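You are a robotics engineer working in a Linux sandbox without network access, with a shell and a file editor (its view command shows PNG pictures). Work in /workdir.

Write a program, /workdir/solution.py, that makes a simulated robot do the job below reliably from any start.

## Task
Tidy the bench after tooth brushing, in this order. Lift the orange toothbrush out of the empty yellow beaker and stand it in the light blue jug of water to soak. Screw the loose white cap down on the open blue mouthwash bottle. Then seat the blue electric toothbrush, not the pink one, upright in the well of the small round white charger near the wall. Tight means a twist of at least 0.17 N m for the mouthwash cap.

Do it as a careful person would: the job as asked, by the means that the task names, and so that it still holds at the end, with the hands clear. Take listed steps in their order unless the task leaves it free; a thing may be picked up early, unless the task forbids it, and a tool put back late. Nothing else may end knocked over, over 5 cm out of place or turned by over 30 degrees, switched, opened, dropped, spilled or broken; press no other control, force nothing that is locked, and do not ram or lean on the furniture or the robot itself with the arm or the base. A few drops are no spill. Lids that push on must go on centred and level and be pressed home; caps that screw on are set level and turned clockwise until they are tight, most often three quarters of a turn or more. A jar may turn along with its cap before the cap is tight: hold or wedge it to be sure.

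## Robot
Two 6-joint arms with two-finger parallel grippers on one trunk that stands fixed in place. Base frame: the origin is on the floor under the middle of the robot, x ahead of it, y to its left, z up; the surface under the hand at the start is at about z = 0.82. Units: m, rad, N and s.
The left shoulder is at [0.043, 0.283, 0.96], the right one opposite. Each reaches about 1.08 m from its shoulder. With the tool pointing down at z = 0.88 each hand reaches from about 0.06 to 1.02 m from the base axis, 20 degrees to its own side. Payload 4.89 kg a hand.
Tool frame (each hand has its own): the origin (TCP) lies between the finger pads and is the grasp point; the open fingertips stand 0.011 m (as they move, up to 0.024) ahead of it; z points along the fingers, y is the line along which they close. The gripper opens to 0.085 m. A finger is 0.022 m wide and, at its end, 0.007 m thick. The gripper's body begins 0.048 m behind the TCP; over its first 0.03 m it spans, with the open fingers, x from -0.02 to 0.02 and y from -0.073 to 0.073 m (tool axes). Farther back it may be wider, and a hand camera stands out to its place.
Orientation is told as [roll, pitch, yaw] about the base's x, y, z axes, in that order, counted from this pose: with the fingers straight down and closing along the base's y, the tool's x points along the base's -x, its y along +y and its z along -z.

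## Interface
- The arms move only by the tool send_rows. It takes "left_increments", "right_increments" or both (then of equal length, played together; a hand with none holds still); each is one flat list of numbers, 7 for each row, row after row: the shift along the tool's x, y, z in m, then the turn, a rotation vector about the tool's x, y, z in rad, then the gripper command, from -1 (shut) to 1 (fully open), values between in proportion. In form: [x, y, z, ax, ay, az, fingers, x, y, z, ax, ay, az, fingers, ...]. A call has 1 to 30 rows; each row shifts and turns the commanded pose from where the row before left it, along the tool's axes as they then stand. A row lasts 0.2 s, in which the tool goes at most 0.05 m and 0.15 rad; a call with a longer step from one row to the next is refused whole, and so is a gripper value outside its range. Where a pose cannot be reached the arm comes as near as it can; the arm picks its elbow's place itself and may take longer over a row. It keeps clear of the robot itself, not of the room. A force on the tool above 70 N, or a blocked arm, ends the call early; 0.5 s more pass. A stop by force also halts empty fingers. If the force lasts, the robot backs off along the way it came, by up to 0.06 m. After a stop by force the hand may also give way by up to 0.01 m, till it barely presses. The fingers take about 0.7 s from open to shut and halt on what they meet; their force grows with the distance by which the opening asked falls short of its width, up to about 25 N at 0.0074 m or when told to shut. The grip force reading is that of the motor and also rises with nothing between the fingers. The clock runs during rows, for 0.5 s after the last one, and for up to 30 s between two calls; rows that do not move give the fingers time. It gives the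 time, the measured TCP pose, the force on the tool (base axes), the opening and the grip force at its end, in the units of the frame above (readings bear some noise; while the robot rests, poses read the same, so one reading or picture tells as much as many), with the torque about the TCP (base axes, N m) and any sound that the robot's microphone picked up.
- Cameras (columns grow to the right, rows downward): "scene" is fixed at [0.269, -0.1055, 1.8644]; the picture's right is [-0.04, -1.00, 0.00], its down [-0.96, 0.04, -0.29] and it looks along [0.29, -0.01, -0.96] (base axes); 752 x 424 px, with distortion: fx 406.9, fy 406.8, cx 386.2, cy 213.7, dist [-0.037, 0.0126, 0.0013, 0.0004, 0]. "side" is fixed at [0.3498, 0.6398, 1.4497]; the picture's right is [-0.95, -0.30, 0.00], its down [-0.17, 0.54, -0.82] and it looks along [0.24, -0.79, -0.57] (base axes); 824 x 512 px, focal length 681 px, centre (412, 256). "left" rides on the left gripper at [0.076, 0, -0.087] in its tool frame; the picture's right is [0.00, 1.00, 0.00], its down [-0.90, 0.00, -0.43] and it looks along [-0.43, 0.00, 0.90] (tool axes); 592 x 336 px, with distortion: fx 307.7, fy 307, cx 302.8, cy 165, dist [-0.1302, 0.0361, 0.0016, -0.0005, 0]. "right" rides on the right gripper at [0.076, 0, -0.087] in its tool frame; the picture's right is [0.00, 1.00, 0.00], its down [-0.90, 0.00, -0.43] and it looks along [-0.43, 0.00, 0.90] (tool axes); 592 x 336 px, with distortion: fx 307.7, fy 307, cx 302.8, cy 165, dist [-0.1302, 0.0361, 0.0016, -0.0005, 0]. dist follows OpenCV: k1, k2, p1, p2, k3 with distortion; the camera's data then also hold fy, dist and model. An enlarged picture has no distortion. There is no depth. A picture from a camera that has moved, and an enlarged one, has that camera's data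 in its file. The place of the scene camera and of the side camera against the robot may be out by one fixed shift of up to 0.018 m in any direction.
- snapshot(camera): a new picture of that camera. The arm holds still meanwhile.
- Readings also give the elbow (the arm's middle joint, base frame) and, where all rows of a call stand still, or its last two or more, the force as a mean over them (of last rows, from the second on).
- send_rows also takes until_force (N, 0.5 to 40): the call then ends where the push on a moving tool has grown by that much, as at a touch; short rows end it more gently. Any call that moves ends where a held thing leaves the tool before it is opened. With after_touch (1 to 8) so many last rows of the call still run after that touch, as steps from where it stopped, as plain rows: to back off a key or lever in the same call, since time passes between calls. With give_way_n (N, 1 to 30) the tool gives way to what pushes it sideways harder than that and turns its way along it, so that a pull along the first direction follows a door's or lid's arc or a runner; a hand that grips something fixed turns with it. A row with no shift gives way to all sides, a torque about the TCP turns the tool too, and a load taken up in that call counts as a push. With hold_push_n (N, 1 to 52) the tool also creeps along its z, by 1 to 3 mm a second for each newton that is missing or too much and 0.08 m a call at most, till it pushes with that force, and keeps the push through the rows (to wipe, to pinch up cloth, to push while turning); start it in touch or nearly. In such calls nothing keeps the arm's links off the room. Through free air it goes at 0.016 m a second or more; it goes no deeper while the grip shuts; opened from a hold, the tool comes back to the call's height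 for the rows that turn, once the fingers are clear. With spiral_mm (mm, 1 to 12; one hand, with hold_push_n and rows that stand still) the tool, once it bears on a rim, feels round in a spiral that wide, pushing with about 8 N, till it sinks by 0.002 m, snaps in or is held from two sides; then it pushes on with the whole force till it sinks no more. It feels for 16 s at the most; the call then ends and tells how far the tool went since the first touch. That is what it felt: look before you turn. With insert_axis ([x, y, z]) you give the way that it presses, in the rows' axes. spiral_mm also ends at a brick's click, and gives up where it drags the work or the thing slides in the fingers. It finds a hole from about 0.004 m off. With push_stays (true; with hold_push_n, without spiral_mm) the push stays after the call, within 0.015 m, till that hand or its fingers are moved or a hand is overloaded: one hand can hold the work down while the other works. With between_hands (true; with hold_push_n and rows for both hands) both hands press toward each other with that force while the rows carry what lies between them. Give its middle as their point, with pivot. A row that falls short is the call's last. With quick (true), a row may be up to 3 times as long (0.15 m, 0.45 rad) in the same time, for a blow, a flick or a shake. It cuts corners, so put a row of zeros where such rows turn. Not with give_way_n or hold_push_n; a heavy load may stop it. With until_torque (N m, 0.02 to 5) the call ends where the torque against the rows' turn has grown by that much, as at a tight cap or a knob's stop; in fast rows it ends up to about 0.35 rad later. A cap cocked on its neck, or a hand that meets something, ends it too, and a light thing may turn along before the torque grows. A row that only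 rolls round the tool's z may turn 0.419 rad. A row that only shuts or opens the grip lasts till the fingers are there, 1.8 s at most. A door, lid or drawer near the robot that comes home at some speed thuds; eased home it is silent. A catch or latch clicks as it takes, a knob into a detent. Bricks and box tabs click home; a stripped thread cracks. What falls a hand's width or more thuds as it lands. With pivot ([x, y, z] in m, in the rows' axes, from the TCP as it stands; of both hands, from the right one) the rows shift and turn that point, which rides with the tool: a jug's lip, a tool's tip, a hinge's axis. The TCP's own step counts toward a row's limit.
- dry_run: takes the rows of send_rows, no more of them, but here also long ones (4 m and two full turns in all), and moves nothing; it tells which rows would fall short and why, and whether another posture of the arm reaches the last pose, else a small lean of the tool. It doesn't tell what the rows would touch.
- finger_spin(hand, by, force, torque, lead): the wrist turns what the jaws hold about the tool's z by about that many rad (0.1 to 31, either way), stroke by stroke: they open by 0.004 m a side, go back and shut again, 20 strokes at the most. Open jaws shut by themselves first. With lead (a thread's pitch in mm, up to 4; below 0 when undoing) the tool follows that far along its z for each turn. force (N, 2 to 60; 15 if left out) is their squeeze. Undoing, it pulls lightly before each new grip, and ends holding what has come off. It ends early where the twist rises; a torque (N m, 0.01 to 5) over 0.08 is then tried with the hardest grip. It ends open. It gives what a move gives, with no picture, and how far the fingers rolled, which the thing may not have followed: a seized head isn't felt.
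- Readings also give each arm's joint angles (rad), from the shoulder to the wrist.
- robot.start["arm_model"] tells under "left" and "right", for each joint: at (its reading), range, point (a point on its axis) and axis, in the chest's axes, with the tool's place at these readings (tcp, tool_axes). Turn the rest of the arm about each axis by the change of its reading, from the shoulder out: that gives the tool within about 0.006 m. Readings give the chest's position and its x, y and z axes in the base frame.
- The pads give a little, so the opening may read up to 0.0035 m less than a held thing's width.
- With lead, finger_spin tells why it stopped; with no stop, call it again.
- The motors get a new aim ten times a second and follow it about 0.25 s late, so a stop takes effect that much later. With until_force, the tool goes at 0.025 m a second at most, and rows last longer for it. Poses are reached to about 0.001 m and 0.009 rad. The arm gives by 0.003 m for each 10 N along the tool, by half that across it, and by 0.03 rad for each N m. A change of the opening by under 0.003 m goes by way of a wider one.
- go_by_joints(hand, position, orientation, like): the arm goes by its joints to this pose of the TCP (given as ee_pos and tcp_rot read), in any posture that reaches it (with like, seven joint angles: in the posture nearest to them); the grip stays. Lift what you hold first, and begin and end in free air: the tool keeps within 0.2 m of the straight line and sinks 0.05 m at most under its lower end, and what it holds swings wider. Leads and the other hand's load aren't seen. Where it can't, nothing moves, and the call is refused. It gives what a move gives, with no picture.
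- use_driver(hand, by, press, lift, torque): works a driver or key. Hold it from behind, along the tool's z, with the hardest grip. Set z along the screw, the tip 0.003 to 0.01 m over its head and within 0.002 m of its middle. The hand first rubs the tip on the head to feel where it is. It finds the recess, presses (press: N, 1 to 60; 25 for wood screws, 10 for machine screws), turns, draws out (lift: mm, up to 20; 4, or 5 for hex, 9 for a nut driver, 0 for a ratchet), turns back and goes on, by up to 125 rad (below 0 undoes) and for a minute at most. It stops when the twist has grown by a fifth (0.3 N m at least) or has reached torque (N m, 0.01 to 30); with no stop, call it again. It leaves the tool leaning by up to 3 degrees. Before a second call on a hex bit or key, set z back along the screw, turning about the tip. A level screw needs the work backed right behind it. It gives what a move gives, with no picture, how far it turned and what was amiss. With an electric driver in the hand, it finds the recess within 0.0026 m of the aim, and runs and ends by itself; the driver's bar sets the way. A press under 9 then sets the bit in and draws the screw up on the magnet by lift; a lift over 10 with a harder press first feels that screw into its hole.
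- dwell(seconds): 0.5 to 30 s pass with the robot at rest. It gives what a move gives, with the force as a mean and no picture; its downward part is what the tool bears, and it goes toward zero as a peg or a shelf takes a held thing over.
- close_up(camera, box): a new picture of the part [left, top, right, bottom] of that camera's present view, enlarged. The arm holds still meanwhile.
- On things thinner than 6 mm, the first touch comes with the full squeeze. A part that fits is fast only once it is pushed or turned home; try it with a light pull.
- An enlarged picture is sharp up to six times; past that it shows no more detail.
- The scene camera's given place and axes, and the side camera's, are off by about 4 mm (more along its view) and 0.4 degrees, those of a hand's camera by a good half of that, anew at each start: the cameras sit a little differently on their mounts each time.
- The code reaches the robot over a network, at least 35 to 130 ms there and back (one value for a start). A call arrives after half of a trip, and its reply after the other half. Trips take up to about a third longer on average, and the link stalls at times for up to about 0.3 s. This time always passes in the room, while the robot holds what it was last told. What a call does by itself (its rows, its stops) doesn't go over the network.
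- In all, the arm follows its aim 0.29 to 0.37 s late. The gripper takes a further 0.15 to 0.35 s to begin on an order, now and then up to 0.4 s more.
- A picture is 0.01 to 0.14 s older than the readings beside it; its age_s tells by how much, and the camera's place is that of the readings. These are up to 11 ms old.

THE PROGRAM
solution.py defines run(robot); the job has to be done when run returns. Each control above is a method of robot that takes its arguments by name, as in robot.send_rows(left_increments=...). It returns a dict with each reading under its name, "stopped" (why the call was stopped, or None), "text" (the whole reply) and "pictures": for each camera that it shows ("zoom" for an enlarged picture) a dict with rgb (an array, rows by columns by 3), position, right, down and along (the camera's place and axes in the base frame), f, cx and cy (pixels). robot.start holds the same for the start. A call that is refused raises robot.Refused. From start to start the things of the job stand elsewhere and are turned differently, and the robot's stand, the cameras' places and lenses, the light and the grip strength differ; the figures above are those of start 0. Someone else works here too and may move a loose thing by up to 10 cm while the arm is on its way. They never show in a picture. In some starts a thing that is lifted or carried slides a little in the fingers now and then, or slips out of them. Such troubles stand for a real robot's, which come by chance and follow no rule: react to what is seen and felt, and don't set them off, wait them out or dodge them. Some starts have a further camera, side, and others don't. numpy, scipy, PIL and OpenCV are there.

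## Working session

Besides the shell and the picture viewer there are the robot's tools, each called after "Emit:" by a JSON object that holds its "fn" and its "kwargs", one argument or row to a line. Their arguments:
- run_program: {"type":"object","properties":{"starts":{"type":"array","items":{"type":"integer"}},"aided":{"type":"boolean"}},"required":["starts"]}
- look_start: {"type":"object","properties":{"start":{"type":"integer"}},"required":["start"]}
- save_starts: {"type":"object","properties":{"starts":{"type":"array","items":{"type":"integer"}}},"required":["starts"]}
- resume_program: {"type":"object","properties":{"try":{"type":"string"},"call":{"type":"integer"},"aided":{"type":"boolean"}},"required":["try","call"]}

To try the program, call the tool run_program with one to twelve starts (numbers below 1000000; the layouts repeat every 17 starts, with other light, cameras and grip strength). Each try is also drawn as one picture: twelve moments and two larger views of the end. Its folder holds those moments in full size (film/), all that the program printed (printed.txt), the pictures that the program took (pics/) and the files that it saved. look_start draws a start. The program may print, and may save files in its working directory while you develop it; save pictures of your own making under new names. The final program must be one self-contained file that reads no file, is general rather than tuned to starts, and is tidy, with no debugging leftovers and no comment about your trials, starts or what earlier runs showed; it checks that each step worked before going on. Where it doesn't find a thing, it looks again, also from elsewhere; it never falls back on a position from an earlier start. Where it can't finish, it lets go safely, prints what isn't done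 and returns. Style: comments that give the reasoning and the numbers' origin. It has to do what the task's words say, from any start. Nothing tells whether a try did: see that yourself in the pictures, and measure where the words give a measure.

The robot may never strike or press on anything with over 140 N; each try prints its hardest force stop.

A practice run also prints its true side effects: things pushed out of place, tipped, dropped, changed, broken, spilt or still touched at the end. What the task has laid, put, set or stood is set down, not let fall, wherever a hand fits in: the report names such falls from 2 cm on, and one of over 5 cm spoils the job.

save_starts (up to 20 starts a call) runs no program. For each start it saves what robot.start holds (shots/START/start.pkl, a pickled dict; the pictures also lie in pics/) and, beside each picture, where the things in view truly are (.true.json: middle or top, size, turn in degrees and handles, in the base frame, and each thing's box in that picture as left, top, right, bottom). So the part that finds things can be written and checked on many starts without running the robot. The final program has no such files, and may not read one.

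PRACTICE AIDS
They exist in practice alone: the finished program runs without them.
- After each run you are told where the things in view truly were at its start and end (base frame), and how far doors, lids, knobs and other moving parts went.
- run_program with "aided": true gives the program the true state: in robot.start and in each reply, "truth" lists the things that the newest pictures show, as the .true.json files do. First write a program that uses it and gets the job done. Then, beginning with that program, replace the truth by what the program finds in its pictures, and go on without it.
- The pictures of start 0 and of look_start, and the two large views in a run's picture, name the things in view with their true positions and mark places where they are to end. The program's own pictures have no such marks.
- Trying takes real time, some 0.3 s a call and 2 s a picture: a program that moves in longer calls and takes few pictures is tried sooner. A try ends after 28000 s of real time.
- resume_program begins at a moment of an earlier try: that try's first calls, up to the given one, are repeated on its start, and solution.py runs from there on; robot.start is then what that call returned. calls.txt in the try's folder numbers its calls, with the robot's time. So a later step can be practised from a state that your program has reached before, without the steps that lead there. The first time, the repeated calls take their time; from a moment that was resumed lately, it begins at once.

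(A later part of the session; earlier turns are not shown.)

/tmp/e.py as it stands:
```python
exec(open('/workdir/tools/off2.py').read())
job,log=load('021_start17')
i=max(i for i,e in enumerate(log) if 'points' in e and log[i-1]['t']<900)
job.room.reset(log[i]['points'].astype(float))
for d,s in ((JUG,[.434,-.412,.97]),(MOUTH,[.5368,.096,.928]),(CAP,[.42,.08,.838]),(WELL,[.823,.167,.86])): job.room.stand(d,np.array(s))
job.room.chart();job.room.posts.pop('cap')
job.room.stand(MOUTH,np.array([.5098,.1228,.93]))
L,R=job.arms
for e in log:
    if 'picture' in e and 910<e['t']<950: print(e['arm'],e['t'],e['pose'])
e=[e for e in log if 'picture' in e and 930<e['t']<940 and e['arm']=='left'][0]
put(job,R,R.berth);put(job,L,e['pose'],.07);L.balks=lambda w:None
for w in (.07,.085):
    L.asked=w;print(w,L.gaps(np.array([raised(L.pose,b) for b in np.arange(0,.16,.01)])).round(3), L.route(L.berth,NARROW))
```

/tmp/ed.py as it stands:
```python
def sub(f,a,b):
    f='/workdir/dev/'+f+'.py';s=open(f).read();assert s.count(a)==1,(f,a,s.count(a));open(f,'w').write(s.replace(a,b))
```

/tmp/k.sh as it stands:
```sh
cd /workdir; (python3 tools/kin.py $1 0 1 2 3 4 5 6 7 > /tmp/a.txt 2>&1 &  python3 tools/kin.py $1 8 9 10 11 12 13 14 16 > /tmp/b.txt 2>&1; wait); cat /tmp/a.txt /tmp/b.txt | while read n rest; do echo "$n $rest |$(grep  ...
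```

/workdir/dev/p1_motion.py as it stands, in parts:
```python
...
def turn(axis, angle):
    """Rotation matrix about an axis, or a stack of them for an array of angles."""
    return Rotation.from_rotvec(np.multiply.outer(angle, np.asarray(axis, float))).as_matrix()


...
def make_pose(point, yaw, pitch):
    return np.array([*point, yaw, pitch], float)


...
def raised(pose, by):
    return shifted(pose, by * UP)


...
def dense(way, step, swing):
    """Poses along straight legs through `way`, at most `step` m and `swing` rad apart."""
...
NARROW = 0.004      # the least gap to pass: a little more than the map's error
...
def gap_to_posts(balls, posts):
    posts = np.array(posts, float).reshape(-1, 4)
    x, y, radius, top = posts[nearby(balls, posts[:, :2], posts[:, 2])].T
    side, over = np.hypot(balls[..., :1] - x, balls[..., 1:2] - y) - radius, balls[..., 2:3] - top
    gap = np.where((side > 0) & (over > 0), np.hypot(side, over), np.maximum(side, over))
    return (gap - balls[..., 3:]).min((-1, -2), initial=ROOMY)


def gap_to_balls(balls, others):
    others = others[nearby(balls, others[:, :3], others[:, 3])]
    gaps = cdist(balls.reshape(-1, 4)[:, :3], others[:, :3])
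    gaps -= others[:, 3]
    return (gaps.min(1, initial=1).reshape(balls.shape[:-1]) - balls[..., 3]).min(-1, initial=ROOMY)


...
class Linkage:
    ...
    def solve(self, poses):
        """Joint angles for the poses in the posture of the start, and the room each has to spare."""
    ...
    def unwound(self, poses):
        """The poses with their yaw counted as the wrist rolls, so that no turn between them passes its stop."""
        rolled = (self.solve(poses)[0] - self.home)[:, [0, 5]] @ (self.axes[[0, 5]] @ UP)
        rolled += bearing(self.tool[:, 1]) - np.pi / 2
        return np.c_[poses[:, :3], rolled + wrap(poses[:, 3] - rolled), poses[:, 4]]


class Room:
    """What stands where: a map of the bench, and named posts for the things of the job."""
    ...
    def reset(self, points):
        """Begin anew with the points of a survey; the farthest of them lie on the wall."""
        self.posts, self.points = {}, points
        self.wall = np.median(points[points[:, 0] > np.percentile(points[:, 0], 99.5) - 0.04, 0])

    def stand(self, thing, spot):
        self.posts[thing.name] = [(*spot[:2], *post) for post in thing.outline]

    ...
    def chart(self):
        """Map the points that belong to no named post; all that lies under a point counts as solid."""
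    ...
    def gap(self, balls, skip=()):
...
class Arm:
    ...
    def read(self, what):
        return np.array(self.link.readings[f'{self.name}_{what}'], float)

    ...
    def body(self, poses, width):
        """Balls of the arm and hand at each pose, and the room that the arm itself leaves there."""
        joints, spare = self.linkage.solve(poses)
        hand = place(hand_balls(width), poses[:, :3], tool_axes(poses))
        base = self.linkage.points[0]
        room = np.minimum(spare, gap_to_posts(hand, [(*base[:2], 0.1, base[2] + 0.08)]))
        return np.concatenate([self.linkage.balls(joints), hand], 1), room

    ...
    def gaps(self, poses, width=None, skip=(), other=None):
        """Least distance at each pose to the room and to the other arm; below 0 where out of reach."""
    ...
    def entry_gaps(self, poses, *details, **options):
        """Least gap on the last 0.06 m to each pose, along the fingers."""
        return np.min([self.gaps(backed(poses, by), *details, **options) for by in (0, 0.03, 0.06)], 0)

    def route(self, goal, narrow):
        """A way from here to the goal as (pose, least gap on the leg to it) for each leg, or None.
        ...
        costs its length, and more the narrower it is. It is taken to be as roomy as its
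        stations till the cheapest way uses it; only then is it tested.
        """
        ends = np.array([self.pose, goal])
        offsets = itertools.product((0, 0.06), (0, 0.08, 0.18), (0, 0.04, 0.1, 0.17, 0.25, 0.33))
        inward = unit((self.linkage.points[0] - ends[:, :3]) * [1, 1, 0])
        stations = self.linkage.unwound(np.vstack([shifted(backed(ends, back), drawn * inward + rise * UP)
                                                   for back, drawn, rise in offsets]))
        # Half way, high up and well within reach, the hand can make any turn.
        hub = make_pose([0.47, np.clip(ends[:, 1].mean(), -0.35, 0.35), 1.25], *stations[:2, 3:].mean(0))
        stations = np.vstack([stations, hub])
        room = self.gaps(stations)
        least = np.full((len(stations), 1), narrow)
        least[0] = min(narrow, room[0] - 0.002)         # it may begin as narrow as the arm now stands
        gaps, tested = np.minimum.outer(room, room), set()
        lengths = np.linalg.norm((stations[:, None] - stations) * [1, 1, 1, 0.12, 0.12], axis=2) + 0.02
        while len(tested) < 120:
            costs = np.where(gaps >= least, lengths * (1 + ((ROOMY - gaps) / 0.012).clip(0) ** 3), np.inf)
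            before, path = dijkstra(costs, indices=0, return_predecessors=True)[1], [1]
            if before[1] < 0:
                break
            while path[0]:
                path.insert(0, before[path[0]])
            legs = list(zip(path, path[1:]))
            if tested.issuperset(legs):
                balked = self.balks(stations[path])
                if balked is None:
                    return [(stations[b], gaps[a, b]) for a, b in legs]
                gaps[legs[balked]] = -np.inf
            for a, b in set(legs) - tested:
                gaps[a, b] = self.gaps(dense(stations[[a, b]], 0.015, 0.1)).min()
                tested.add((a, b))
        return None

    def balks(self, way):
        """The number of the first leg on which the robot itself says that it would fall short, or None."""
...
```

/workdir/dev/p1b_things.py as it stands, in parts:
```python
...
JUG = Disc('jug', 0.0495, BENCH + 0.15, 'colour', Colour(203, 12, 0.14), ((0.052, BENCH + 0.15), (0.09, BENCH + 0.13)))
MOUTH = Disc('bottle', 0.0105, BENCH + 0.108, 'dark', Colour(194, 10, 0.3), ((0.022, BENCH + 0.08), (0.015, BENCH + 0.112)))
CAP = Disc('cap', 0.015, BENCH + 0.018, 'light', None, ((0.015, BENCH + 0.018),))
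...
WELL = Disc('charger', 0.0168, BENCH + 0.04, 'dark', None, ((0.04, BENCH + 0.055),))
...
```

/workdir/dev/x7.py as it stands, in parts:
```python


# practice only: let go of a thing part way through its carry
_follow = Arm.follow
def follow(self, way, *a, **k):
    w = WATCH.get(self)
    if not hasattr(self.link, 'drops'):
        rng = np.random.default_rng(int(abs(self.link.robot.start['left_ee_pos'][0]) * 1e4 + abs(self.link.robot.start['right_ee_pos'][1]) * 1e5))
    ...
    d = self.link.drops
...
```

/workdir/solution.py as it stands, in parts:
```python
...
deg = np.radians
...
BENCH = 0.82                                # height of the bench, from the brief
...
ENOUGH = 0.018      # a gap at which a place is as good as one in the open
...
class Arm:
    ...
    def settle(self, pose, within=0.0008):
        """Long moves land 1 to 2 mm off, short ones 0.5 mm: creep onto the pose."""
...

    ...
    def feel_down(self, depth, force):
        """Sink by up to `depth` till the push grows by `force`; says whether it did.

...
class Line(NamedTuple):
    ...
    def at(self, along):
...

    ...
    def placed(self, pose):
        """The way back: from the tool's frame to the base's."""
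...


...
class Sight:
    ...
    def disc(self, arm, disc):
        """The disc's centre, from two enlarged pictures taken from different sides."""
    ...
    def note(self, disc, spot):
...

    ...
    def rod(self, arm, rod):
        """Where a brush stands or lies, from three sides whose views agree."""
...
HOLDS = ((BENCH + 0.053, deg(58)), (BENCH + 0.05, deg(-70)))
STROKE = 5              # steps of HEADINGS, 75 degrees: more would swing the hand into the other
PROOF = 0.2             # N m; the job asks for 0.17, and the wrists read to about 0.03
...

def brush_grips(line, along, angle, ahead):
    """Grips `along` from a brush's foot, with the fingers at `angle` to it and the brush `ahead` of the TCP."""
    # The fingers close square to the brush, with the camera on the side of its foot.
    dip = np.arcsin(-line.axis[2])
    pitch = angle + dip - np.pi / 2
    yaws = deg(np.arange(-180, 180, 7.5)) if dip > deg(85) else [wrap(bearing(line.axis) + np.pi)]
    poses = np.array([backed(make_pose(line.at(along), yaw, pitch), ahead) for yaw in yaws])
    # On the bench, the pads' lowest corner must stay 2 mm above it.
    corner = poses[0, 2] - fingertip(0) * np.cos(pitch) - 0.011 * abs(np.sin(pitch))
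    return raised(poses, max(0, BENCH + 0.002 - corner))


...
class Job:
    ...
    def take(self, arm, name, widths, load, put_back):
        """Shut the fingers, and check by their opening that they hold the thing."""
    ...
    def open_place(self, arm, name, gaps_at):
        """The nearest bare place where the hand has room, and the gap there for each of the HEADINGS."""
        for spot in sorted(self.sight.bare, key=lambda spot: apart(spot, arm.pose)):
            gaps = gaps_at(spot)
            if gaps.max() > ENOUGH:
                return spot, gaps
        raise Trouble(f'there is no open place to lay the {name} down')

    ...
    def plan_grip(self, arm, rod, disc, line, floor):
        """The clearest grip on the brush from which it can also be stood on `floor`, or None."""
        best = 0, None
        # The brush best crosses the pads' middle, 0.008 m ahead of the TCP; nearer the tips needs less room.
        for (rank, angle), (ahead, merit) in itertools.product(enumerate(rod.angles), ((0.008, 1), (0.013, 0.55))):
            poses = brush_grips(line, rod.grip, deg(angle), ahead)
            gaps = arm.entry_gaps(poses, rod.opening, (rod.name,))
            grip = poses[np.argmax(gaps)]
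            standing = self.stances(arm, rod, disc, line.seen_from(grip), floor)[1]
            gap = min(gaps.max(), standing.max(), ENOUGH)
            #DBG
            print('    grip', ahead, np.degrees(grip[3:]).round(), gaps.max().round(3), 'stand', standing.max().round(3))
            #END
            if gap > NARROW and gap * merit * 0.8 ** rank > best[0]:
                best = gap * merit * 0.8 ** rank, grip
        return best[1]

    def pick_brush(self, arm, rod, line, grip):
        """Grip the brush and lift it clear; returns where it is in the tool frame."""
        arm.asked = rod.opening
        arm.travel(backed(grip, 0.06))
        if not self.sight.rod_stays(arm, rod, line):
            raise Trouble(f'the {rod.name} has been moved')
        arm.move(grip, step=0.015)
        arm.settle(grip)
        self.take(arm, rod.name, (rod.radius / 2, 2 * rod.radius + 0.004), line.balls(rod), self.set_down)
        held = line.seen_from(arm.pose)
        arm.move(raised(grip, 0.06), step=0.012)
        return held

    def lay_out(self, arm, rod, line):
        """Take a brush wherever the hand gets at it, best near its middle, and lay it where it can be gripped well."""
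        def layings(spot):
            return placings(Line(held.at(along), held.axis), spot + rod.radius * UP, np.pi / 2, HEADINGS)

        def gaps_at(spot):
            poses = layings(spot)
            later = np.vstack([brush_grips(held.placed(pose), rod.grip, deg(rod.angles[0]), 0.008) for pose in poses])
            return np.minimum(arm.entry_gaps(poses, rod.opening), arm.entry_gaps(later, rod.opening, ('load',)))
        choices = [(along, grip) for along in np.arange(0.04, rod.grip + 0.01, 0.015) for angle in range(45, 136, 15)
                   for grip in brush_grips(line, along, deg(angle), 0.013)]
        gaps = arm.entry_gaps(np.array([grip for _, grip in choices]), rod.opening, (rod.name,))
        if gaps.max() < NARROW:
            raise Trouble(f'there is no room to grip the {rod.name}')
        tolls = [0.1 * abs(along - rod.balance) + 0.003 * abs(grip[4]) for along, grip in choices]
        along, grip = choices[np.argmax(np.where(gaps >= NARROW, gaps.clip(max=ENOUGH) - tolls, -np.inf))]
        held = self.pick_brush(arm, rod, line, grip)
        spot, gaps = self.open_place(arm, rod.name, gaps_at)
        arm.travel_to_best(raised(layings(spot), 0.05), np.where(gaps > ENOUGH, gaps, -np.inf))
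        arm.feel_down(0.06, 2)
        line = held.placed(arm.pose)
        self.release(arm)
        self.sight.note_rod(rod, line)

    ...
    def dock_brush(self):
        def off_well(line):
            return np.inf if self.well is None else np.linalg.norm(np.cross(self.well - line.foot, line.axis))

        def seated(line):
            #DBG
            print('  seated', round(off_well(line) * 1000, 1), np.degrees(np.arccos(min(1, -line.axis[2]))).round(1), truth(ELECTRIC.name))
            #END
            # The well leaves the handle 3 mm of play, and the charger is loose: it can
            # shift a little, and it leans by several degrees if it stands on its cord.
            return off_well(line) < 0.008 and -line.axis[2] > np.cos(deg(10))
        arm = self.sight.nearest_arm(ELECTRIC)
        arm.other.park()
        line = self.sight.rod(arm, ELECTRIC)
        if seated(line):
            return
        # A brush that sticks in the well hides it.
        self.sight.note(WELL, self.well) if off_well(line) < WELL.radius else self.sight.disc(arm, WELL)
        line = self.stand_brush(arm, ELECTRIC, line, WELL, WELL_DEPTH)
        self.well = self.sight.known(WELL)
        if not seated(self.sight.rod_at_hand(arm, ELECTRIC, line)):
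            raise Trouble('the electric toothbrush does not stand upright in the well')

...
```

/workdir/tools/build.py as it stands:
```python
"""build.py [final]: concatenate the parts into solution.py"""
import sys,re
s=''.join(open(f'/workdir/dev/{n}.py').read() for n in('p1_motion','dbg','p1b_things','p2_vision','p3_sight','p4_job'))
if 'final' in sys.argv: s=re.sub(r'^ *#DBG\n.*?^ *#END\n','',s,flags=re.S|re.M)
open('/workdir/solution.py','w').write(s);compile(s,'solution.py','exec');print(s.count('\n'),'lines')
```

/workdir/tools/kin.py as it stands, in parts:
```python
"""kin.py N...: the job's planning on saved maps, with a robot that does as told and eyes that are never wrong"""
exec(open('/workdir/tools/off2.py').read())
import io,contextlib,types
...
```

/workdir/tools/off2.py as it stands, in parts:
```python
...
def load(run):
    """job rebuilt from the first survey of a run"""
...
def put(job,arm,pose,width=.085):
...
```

```bash
cd /workdir; cat >> /tmp/e.py <<'EOF'
import sys
ends=np.array([L.pose,L.berth])
print('ends',ends, L.linkage.unwound(ends))
print(np.degrees(L.linkage.solve(ends)[0]), np.degrees(L.linkage.limits).T)
way=dense(L.linkage.unwound(np.array([raised(L.pose,.1),L.berth])),.03,.1)
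j,s=L.linkage.solve(way)
print(np.c_[way,np.degrees(j),s,L.gaps(way)].round(3))
EOF
python3 /tmp/e.py 2>&1 | tail -50; grep -n "no clear way" -B25 runs/021_start17/dbg.txt | cut -c1-200 | tail -60
```

```text
left 915.2 [ 0.5041  0.1282  0.8731 -0.7916  1.006 ]
right 915.2 [0.419  0.0799 0.95   1.044  0.    ]
left 937.3 [ 0.48    0.1126  1.0569 -0.2633  1.016 ]
right 937.3 [ 0.3491 -0.5969  1.1989 -0.005   0.003 ]
right 949.8 [ 0.3706 -0.4803  1.24   -0.0001 -0.058 ]
0.07 [0.04 0.04 0.04 0.04 0.04 0.04 0.04 0.04 0.04 0.04 0.04 0.04 0.04 0.04 0.04 0.04] None
0.085 [0.04 0.04 0.04 0.04 0.04 0.04 0.04 0.04 0.04 0.04 0.04 0.04 0.04 0.04 0.04 0.04] None
ends [[ 0.48    0.1126  1.0569 -0.2633  1.016 ]
 [ 0.35    0.6     1.2     0.      0.    ]] [[ 0.48    0.1126  1.0569 -0.2633  1.016 ]
 [ 0.35    0.6     1.2    -0.      0.    ]]
[[ 25.4713  -1.8097 138.4266 194.4105  98.8127   5.5122]
 [-54.9194 -23.1742  99.6813  76.5137  89.9958 -54.9194]] [[-170.      -94.9998    2.0002  -66.0002 -170.     -175.0002]
 [ 170.      112.0001  164.      273.0001  170.      175.0002]]
[[  0.48    0.113   1.157  -0.263   1.016  25.471 -12.958 129.354 174.19   98.813   5.512   0.106   0.04 ]
 [  0.472   0.141   1.159  -0.248   0.956  21.375 -18.114 130.031 166.499  95.857   4.15    0.099   0.04 ]
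 [  0.465   0.17    1.162  -0.232   0.896  16.791 -22.963 130.202 158.558  92.716   2.173   0.092   0.04 ]
 [  0.457   0.199   1.165  -0.217   0.837  11.712 -27.395 129.89  150.439  89.47   -0.478   0.085   0.04 ]
 [  0.449   0.227   1.167  -0.201   0.777   6.157 -31.305 129.124 142.215  86.229  -3.842   0.078   0.04 ]
 [  0.442   0.256   1.17   -0.186   0.717   0.185 -34.594 127.935 133.964  83.143  -7.924   0.072   0.04 ]
 [  0.434   0.285   1.172  -0.17    0.657  -6.091 -37.175 126.361 125.791  80.389 -12.668   0.067   0.04 ]
 [  0.426   0.313   1.175  -0.155   0.598 -12.51  -38.979 124.453 117.849  78.158 -17.937   0.063   0.04 ]
 [  0.419   0.342   1.177  -0.139   0.538 -18.873 -39.973 122.278 110.334  76.614 -23.505   0.06    0.04 ]
 [  0.411   0.371   1.18   -0.124   0.478 -24.972 -40.168 119.916 103.464  75.856 -29.088   0.06    0.04 ]
 [  0.404   0.399   1.182  -0.108   0.418 -30.629 -39.62  117.449  97.422  75.898 -34.395   0.062   0.023]
 [  0.396   0.428   1.185  -0.093   0.359 -35.727 -38.427 114.941  92.304  76.671 -39.195   0.065   0.003]
 [  0.388   0.457   1.187  -0.077   0.299 -40.215 -36.699 112.433  88.102  78.056 -43.354   0.071  -0.007]
 [  0.381   0.485   1.19   -0.062   0.239 -44.106 -34.541 109.933  84.722  79.917 -46.831   0.077  -0.007]
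 [  0.373   0.514   1.192  -0.046   0.179 -47.451 -32.045 107.432  82.024  82.131 -49.656   0.085   0.003]
 [  0.365   0.543   1.195  -0.031   0.12  -50.319 -29.284 104.908  79.851  84.597 -51.894   0.092   0.02 ]
 [  0.358   0.571   1.197  -0.015   0.06  -52.785 -26.314 102.334  78.057  87.238 -53.624   0.1     0.04 ]
 [  0.35    0.6     1.2    -0.      0.    -54.919 -23.174  99.681  76.514  89.996 -54.919   0.107   0.04 ]]
381-  stays bottle [0.5375 0.0958 0.9281] [0.5368 0.096  0.9281] ([0.536, 0.096, 0.874], -167.0, 0)
382-   right travel to [ 0.35 -0.6   1.2 ] [0. 0.] gaps [0.035] t 858.1
383-   stopped: stopped in row 5 (left hand): the force on the tool changed by as much as was asked; the commanded pose now lies on the row's line, as far along as th
384-   right travel to [0.495 0.122 1.04 ] [ 0. -1.] gaps [0.04, 0.04] t 879.6
385-     fit bottle [0.5116 0.123  0.0109] on 90 of 90
386-   right travel to [0.507 0.107 1.04 ] [75. -1.] gaps [0.04] t 886.2
387-     fit bottle [0.5099 0.124  0.0109] on 88 of 90
388-  disc bottle right [0.5098 0.1228 0.9307] miss 0.39 ([0.51, 0.123, 0.874], 163.0, 0)
389-   right travel to [0.415 0.061 0.959] [75. -1.] gaps [0.039] t 889.6
390-     fit cap [0.42   0.0807 0.0148] on 66 of 90
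391-   right travel to [0.4   0.081 0.959] [ 0. -1.] gaps [0.03] t 892.0
392-     fit cap [0.4212 0.0801 0.0148] on 76 of 90
393-  disc cap right [0.42   0.08   0.8402] miss 0.27 ([0.42, 0.08, 0.829], -90.0, 0)
394-   right travel to [0.42  0.08  0.909] [60.  0.] gaps [0.025, 0.04, 0.026] t 895.7
395-     fit cap [0.4199 0.0799 0.0146] on 70 of 90
396-  stays cap [0.4199 0.0799 0.8402] [0.42   0.08   0.8402] ([0.42, 0.08, 0.829], -90.0, 0)
397-   right travel to [0.51  0.123 0.987] [-180.    0.] gaps [0.017, 0.024, 0.034, 0.023] t 909.5
398-  SLID cap [  0.1  -0.1 100.2] t 915.2 w 0.0001 ([0.419, 0.081, 0.829], -94.0, 0)
399-DROPPED cap [0.419  0.0799 0.95   1.044  0.    ]
400-Trouble in screwing the cap down on the mouthwash bottle: the right arm did not arrive: the held thing left the tool.
401-   right travel to [ 0.35 -0.6   1.2 ] [0. 0.] gaps [0.04, 0.04] t 915.2
402-  SLID bottle [ 5.1 -0.5  1.4] t 924.6 w 0.0433 ([0.535, 0.097, 0.874], -168.0, 0)
403-   stopped: stopped in row 3 (left hand): the force on the tool changed by as much as was asked; the commanded pose now lies on the row's line, as far along as th
404-  SLID bottle [-3.6  0.1 -2.3] t 931.6 w 0.0433 ([0.535, 0.097, 0.874], -168.0, 0)
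405-   left travel to [0.35 0.6  1.2 ] [0. 0.] gaps None t 937.3
406:Trouble in screwing the cap down on the mouthwash bottle: there is no clear way for the left arm.
```

```bash
cd /workdir; cat >> /tmp/e.py <<'EOF'
p=way[12:13]
b,room=L.body(p,.085)
print('room',room,'map',job.room.gap(b),'arm',gap_to_balls(b,R.balls), 'mast',gap_to_posts(b,[Room.MAST]))
g=np.array([job.room.gap(b[:,i:i+1])[0] for i in range(b.shape[1])]);print(np.argmin(g),b[0,np.argmin(g)])
g=np.array([gap_to_balls(b[:,i:i+1],R.balls)[0] for i in range(b.shape[1])]);print(np.argmin(g),b[0,np.argmin(g)])
print(L.linkage.points)
EOF
python3 /tmp/e.py 2>&1 | tail -10; sed -n 406,430p runs/021_start17/dbg.txt | cut -c1-200
```

```text
 [  0.35    0.6     1.2    -0.      0.    -54.919 -23.174  99.681  76.514  89.996 -54.919   0.107   0.04 ]]
room [0.04] map [-0.0072] arm [0.04] mast [-0.0072]
11 [-0.0449  0.1508  1.3006  0.1   ]
0 [0.1491 0.3147 0.9599 0.1   ]
[[0.0599 0.4201 0.9599]
 [0.0431 0.2831 0.9599]
 [0.0941 0.4088 1.3834]
 [0.4826 0.361  1.4037]
 [0.4671 0.235  1.4037]
 [0.5664 0.2228 1.3037]]
Trouble in screwing the cap down on the mouthwash bottle: there is no clear way for the left arm.
   left travel to [0.35 0.6  1.2 ] [0. 0.] gaps [0.04, 0.037, 0.04] t 940.5
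   right travel to [ 0.371 -0.48   1.239] [ 0. -4.] gaps [0.04] t 948.0
   right travel to [ 0.371 -0.4    1.239] [ 0. -4.] gaps [0.04] t 949.8
   right travel to [ 0.371 -0.32   1.239] [ 0. -4.] gaps [0.04] t 951.5
   right travel to [ 0.371 -0.24   1.239] [ 0. -4.] gaps [0.04] t 953.3
   right travel to [ 0.371 -0.16   1.239] [ 0. -4.] gaps [0.04] t 954.9
   right travel to [ 0.371 -0.08   1.239] [ 0. -4.] gaps [0.04] t 956.4
   right travel to [0.371 0.    1.239] [ 0. -4.] gaps [0.04] t 958.0
   right travel to [0.667 0.    1.254] [0. 8.] gaps [0.04, 0.017] t 959.7
   right travel to [ 0.667 -0.08   1.254] [0. 8.] gaps [0.019] t 963.8
   right travel to [ 0.667 -0.16   1.254] [0. 8.] gaps [0.04] t 965.5
   right travel to [ 0.667 -0.24   1.254] [0. 8.] gaps [0.04] t 967.2
   right travel to [ 0.667 -0.32   1.254] [0. 8.] gaps [0.04] t 968.7
   right travel to [ 0.667 -0.4    1.254] [0. 8.] gaps [0.04] t 970.3
   right travel to [ 0.667 -0.48   1.254] [0. 8.] gaps [0.04] t 972.0
   right travel to [ 0.47  -0.345  1.181] [ 70. -11.] gaps [0.04] t 973.6
   right travel to [ 0.47  -0.205  1.181] [-70. -11.] gaps [0.04] t 976.8
   right travel to [ 0.35 -0.6   1.2 ] [0. 0.] gaps [0.04] t 982.6
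   left travel to [0.371 0.48  1.239] [ 0. -4.] gaps [0.04] t 992.0
   left travel to [0.371 0.4   1.239] [ 0. -4.] gaps [0.04] t 993.8
   left travel to [0.371 0.32  1.239] [ 0. -4.] gaps [0.04] t 995.3
   left travel to [0.371 0.24  1.239] [ 0. -4.] gaps [0.04] t 996.9
   left travel to [0.371 0.16  1.239] [ 0. -4.] gaps [0.04] t 998.4
   left travel to [0.371 0.08  1.239] [ 0. -4.] gaps [0.04] t 1000.1
```

```bash
cd /workdir; cat tools/off2.py; cat > /tmp/r.py <<'EOF'
exec(open('/workdir/tools/off2.py').read())
import time
job,log=load('021_start17')
i=max(i for i,e in enumerate(log) if 'points' in e and log[i-1]['t']<900)
job.room.reset(log[i]['points'].astype(float))
for d,s in ((JUG,[.434,-.412,.97]),(MOUTH,[.5368,.096,.928]),(CAP,[.42,.08,.838]),(WELL,[.823,.167,.86])): job.room.stand(d,np.array(s))
job.room.chart()
L,R=job.arms
rng=np.random.default_rng(0)
for A in (L,R):
    put(job,A.other,A.other.berth);A.balks=lambda w:None;A.asked=.085
    P=np.c_[rng.uniform(.25,.85,3000),A.side*rng.uniform(-.15,.5,3000),rng.uniform(.86,1.15,3000),rng.uniform(-np.pi,np.pi,3000),rng.uniform(-1.2,1.1,3000)]
    P=P[A.entry_gaps(P)>.015][:120]
    bad=[];t0=time.time();ln=[]
    for k,p in enumerate(P):
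        put(job,A,p,.085)
        r=A.route(A.berth,NARROW)
        if r is None: bad.append(k)
        else: ln.append(np.linalg.norm(np.diff([p[:3]]+[s[:3] for s,_ in r],axis=0),axis=1).sum())
    print(A.name,len(P),'bad',len(bad),'time',round(time.time()-t0),'len',np.mean(ln).round(3))
    for k in bad[:12]: print('  ',P[k,:3],np.degrees(P[k,3:]).round(),np.degrees(A.linkage.solve(P[k:k+1])[0][0]).round())
EOF
python3 tools/build.py; python3 /tmp/r.py
```

```text
import pickle,sys,time,re,os
os.environ.setdefault('OMP_NUM_THREADS','1')
src=''.join(open(f'/workdir/dev/{n}.py').read() for n in('p1_motion','dbg','p1b_things','p2_vision','p3_sight','p4_job'))
exec(compile(src,'dev','exec'))
def load(run):
    """job rebuilt from the first survey of a run"""
    log=pickle.load(open(f'/workdir/runs/{run}/log.pkl','rb'))
    n=int(run.split('start')[1])%17
    class Rb:
        start=pickle.load(open(f'/workdir/shots/{n}/start.pkl','rb'));Refused=KeyError
    job=Job(Rb);job.link.readings=dict(Rb.start)
    for a in job.arms:
        e=[e for e in log if e.get('arm')==a.name][-1];a.mount,a.tint=e['mount'],e['tint']
    return job,log
def view_of(job,e):
    return View(e['picture'],job.arms[e['arm']=='right'],e['balls'])
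def put(job,arm,pose,width=.085):
    r=job.link.readings;r[f'{arm.name}_ee_pos']=pose[:3];r[f'{arm.name}_width']=width
    r[f'{arm.name}_tcp_rot']=Rotation.from_matrix(tool_axes(pose)@FINGERS_DOWN).as_euler('xyz')
1980 lines
left 120 bad 11 time 26 len 0.553
   [0.3884 0.4112 0.892 ] [96. 14.] [-12. -12. 142. 131. 104.  85.]
   [0.5676 0.4003 1.049 ] [66. 61.] [ 10.   8. 122. 153. 148.  63.]
   [0.4097 0.0367 0.9776] [-96.  50.] [ 10.   1. 131. 135.  40. -85.]
   [0.6186 0.3413 1.0543] [43. 54.] [ 10.   9. 120. 169. 131.  38.]
   [0.3261 0.3779 0.9043] [114.  50.] [ 12.   2. 131.  97. 128. 139.]
   [0.4353 0.3236 0.9586] [89. 42.] [ 17.   2. 123. 110. 130. 112.]
   [0.3665 0.1183 0.9266] [18. 44.] [ 47.   6. 139. 167. 129.  58.]
   [0.2538 0.0099 0.8735] [-109.   55.] [ 18.   9. 149. 157.  35. -92.]
   [0.5966 0.1151 1.1434] [-66.  61.] [ -3.   2. 115. 149.  35. -52.]
   [0.4871 0.1684 0.9429] [37. 52.] [ 36.  15. 128. 163. 139.  64.]
   [0.3481 0.1434 1.0568] [32. 62.] [ 55.  -6. 130. 130. 152.  83.]
right 120 bad 8 time 19 len 0.567
   [ 0.2927 -0.2502  0.9013] [25. -5.] [ 10. -21. 143. 116.  91. -15.]
   [ 0.2784 -0.3164  0.9003] [-126.   63.] [ 21.  13. 122.  77. 119. 164.]
   [ 0.2649 -0.4183  0.9977] [-104.   57.] [ 13. -20. 136.  82. 138. 133.]
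   [ 0.4062 -0.2877  0.9791] [-52.  49.] [ 28.  -7. 139. 143. 138.  76.]
   [ 0.2596 -0.4897  1.0804] [-169.   44.] [-27. -18. 115.  61. 116. 150.]
   [ 0.3183 -0.4313  1.1181] [-102.   58.] [ 10. -20. 119.  68. 142. 127.]
   [ 0.5915 -0.2533  1.0482] [-20.  61.] [ 17.  10. 129. 194. 122.  20.]
   [0.4939 0.0624 1.0733] [122.  60.] [  17.   20.   88.   83.   33. -119.]
```

```bash
cd /workdir; cat > /tmp/p.py <<'EOF'
exec(open('/tmp/ed.py').read())
sub('p1_motion','''        # Half way, high up and well within reach, the hand can make any turn.
        hub = make_pose([0.47, np.clip(ends[:, 1].mean(), -0.35, 0.35), 1.25], *stations[:2, 3:].mean(0))
        stations = np.vstack([stations, hub])
''','''        # High up and well within reach, the hand can make any turn and the elbow stays off the mast.
        hubs = [make_pose([x, np.clip(y, -0.45, 0.45), 1.25], yaw, pitch)
                for _, y, _, yaw, pitch in np.linspace(*stations[:2], 3) for x in (0.47, 0.58)]
        stations = np.vstack([stations, hubs])
''')
sub('p1_motion','''        while len(tested) < 120:
''','''        alike = np.exp(-lengths / 0.15)
        while len(tested) < 120:
''')
sub('p1_motion','''                tested.add((a, b))
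''','''                tested.add((a, b))
                if gaps[a, b] < least[a]:               # the legs beside a blocked one are less worth testing
                    lengths += 0.06 * np.outer(alike[a], alike[b])
''')
EOF
python3 /tmp/p.py; python3 /tmp/r.py
```

```text
left 120 bad 0 time 8 len 0.55
right 120 bad 0 time 8 len 0.562
```

```bash
cd /workdir; cat > /tmp/p.py <<'EOF'
exec(open('/tmp/ed.py').read())
sub('p4_job','''STROKE = 5 ''','''OPEN = 0.012            # the gap of an open place; with the fingertips at the bench none is much wider
STROKE = 5 ''')
sub('p4_job','''def brush_grips(line, along, angle, ahead):
    """Grips `along` from a brush's foot, with the fingers at `angle` to it and the brush `ahead` of the TCP."""
    # The fingers close square to the brush, with the camera on the side of its foot.
    dip = np.arcsin(-line.axis[2])
    pitch = angle + dip - np.pi / 2
''','''def grip_angles(rod, line):
    """Of a thin brush that lies on the bench, slanting pads would catch only a corner."""
    return rod.angles if line.at(rod.grip)[2] > BENCH + 0.01 else (85, 75)


def brush_grips(line, along, angle, ahead):
    """Grips `along` from a brush's foot, the fingers at `angle` degrees to it and the brush `ahead` of the TCP."""
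    # The fingers close square to the brush, with the camera on the side of its foot.
    dip = np.arcsin(-line.axis[2])
    pitch = deg(angle - 90) + dip
''')
sub('p4_job','''            if gaps.max() > ENOUGH:
                return spot, gaps''','''            if gaps.max() > OPEN:
                return spot, gaps''')
sub('p4_job','''        for (rank, angle), (ahead, merit) in itertools.product(enumerate(rod.angles), ((0.008, 1), (0.013, 0.55))):
            poses = brush_grips(line, rod.grip, deg(angle), ahead)
''','''        depths = (0.008, 1), (0.013, 0.55)
        for (rank, angle), (ahead, merit) in itertools.product(enumerate(grip_angles(rod, line)), depths):
            poses = brush_grips(line, rod.grip, angle, ahead)
''')
sub('p4_job','''        arm.settle(grip)
        self.take(arm, rod.name,''','''        arm.settle(grip)
        if grip[2] < BENCH + 0.03:                      # on the bench, each millimetre of pad counts
            arm.feel_down(0.005, 1.5)
        self.take(arm, rod.name,''')
sub('p4_job','''            later = np.vstack([brush_grips(held.placed(pose), rod.grip, deg(rod.angles[0]), 0.008) for pose in poses])
''','''            later = np.vstack([brush_grips(laid, rod.grip, grip_angles(rod, laid)[0], 0.008)
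                               for laid in map(held.placed, poses)])
''')
sub('p4_job','''for angle in range(45, 136, 15)
                   for grip in brush_grips(line, along, deg(angle), 0.013)]''','''for angle in range(60, 121, 15)
                   for grip in brush_grips(line, along, angle, 0.013)]''')
sub('p4_job','''0.003 * abs(grip[4]) for along''','''0.01 * abs(grip[4]) for along''')
sub('p4_job','''np.where(gaps > ENOUGH, gaps, -np.inf))
        arm.feel_down(0.06, 2)''','''np.where(gaps > OPEN, gaps, -np.inf))
        arm.feel_down(0.06, 2)''')
sub('p4_job','''        # A brush that sticks in the well hides it.
        self.sight.note(WELL, self.well) if off_well(line) < WELL.radius else self.sight.disc(arm, WELL)
''','''        if off_well(line) < WELL.radius:                # a brush that sticks in the well hides it
            self.sight.note(WELL, self.well)
        else:
            self.sight.disc(arm, WELL)
''')
EOF
python3 /tmp/p.py; grep -n "brush_grips" dev/*.py tools/*.py; python3 tools/build.py && cat dev/x7.py >> solution.py; time bash /tmp/k.sh 2>&1 | cut -c1-220
```

```text
dev/p4_job.py:48:def brush_grips(line, along, angle, ahead):
dev/p4_job.py:148:            poses = brush_grips(line, rod.grip, angle, ahead)
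dev/p4_job.py:182:            later = np.vstack([brush_grips(laid, rod.grip, grip_angles(rod, laid)[0], 0.008)
dev/p4_job.py:186:                   for grip in brush_grips(line, along, angle, 0.013)]
1996 lines
0 soak ok 7s min 0.013 noroute 0 | cap_ ok 35s min 0.019 noroute 0 | dock ok 6s min 0.021 noroute 0 t 266.6 calls 138 | left [0.   0.05] [-15.  58. -45.  58.] bound 0.010 strokes 0.012 picks 0.021 gap 0.007 time 30.1  0.
1 soak ok 5s min 0.013 noroute 0 | cap_ ok 4s min 0.023 noroute 0 | dock ok 10s min 0.016 noroute 1 t 274.5 calls 135 | left [0. 0.] [ 75. -70.  75. -70.] bound 0.018 strokes 0.021 picks 0.021 gap 0.018 time 0.2  0.013 [
2 soak ok 6s min 0.013 noroute 0 | cap_ ok 5s min 0.023 noroute 0 | dock ok 8s min 0.019 noroute 0 t 274.4 calls 140 | left [-0.075 -0.075] [120. -70. 120. -70.] bound 0.018 strokes 0.021 picks 0.021 gap 0.018 time 1.2  
3 soak ok 7s min 0.013 noroute 0 | cap_ ok 4s min 0.023 noroute 0 | dock ok 6s min 0.024 noroute 0 t 273.4 calls 138 | left [0. 0.] [ 60. -70.  60. -70.] bound 0.018 strokes 0.021 picks 0.021 gap 0.018 time 0.3  0.013 [-
4 soak ok 7s min 0.013 noroute 0 | cap_ ok 10s min 0.016 noroute 0 | dock ok 7s min 0.012 noroute 0 t 280.1 calls 147 | left [-0.05  -0.025] [105. -70. 105. -70.] bound 0.018 strokes 0.020 picks 0.021 gap 0.018 time 5.1 
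5 soak ok 6s min 0.013 noroute 0 | cap_ ok 15s min 0.023 noroute 0 | dock ok 6s min 0.013 noroute 0 t 291.3 calls 149 | left [-0.1 -0.1] [120. -70. 120. -70.] bound 0.018 strokes 0.021 picks 0.021 gap 0.018 time 10.2  0.
6 soak ok 6s min 0.013 noroute 0 | cap_ ok 5s min 0.022 noroute 0 | dock ok 5s min 0.009 noroute 0 t 282.6 calls 148 | left [ 0.   -0.05] [120. -70. 120. -70.] bound 0.018 strokes 0.021 picks 0.021 gap 0.018 time 0.8  0.
7 soak ok 6s min 0.013 noroute 0 | cap_ ok 3s min 0.014 noroute 0 | dock ok 6s min 0.009 noroute 0 t 271.1 calls 141 | left [-0.025  0.   ] [120. -70. 120. -70.] bound 0.018 strokes 0.018 picks 0.021 gap 0.018 time 0.2  
8 soak ok 7s min 0.013 noroute 0 | cap_ ok 5s min 0.023 noroute 0 | dock ok 8s min 0.024 noroute 0 t 272.1 calls 137 | left [0. 0.] [ 90. -70.  90. -70.] bound 0.018 strokes 0.021 picks 0.017 gap 0.017 time 0.5  0.013 [-
9 soak ok 7s min 0.013 noroute 0 | cap_ ok 6s min 0.023 noroute 0 | dock ok 7s min 0.012 noroute 0 t 265.2 calls 134 | left [0. 0.] [105. -70. 105. -70.] bound 0.018 strokes 0.021 picks 0.021 gap 0.018 time 0.3  0.013 [-
10 soak ok 5s min 0.013 noroute 0 | cap_ ok 7s min 0.018 noroute 0 | dock ok 8s min 0.018 noroute 1 t 265.3 calls 137 | right [0. 0.] [60. 58. 60. 58.] bound 0.018 strokes 0.016 picks 0.021 gap 0.016 time 2.4  0.013 [-98
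11 soak ok 6s min 0.013 noroute 0 | cap_ ok 5s min 0.019 noroute 0 | dock ok 6s min 0.012 noroute 0 t 271.1 calls 137 | left [-0.1  0. ] [105. -70. 105. -70.] bound 0.018 strokes 0.021 picks 0.021 gap 0.018 time 0.8  0.0
12 soak ok 6s min 0.013 noroute 0 | cap_ ok 7s min 0.014 noroute 0 | dock ok 8s min 0.024 noroute 0 t 264.9 calls 139 | left [ 0.075 -0.075] [ 60. -70.  60. -70.] bound 0.018 strokes 0.018 picks 0.021 gap 0.018 time 2.4 
13 soak ok 7s min 0.013 noroute 0 | cap_ ok 6s min 0.021 noroute 0 | dock ok 8s min 0.016 noroute 0 t 279.2 calls 140 | left [0. 0.] [-0. 58. -0. 58.] bound 0.016 strokes 0.016 picks 0.016 gap 0.016 time 2.3  0.013 [-98.
14 soak ok 7s min 0.013 noroute 0 | cap_ ok 6s min 0.017 noroute 0 | dock ok 7s min 0.012 noroute 0 t 263.8 calls 136 | left [ 0.   -0.05] [ 45. -70.  45. -70.] bound 0.018 strokes 0.020 picks 0.021 gap 0.018 time 1.3  0
16 soak ok 5s min 0.013 noroute 0 | cap_ ok 6s min 0.014 noroute 0 | dock ok 7s min 0.015 noroute 0 t 282.7 calls 145 | left [ 0.   -0.05] [120. -70. 120. -70.] bound 0.018 strokes 0.018 picks 0.021 gap 0.018 time 2.4  0
real	3m26.288s
user	6m15.204s
sys	0m4.534s
```

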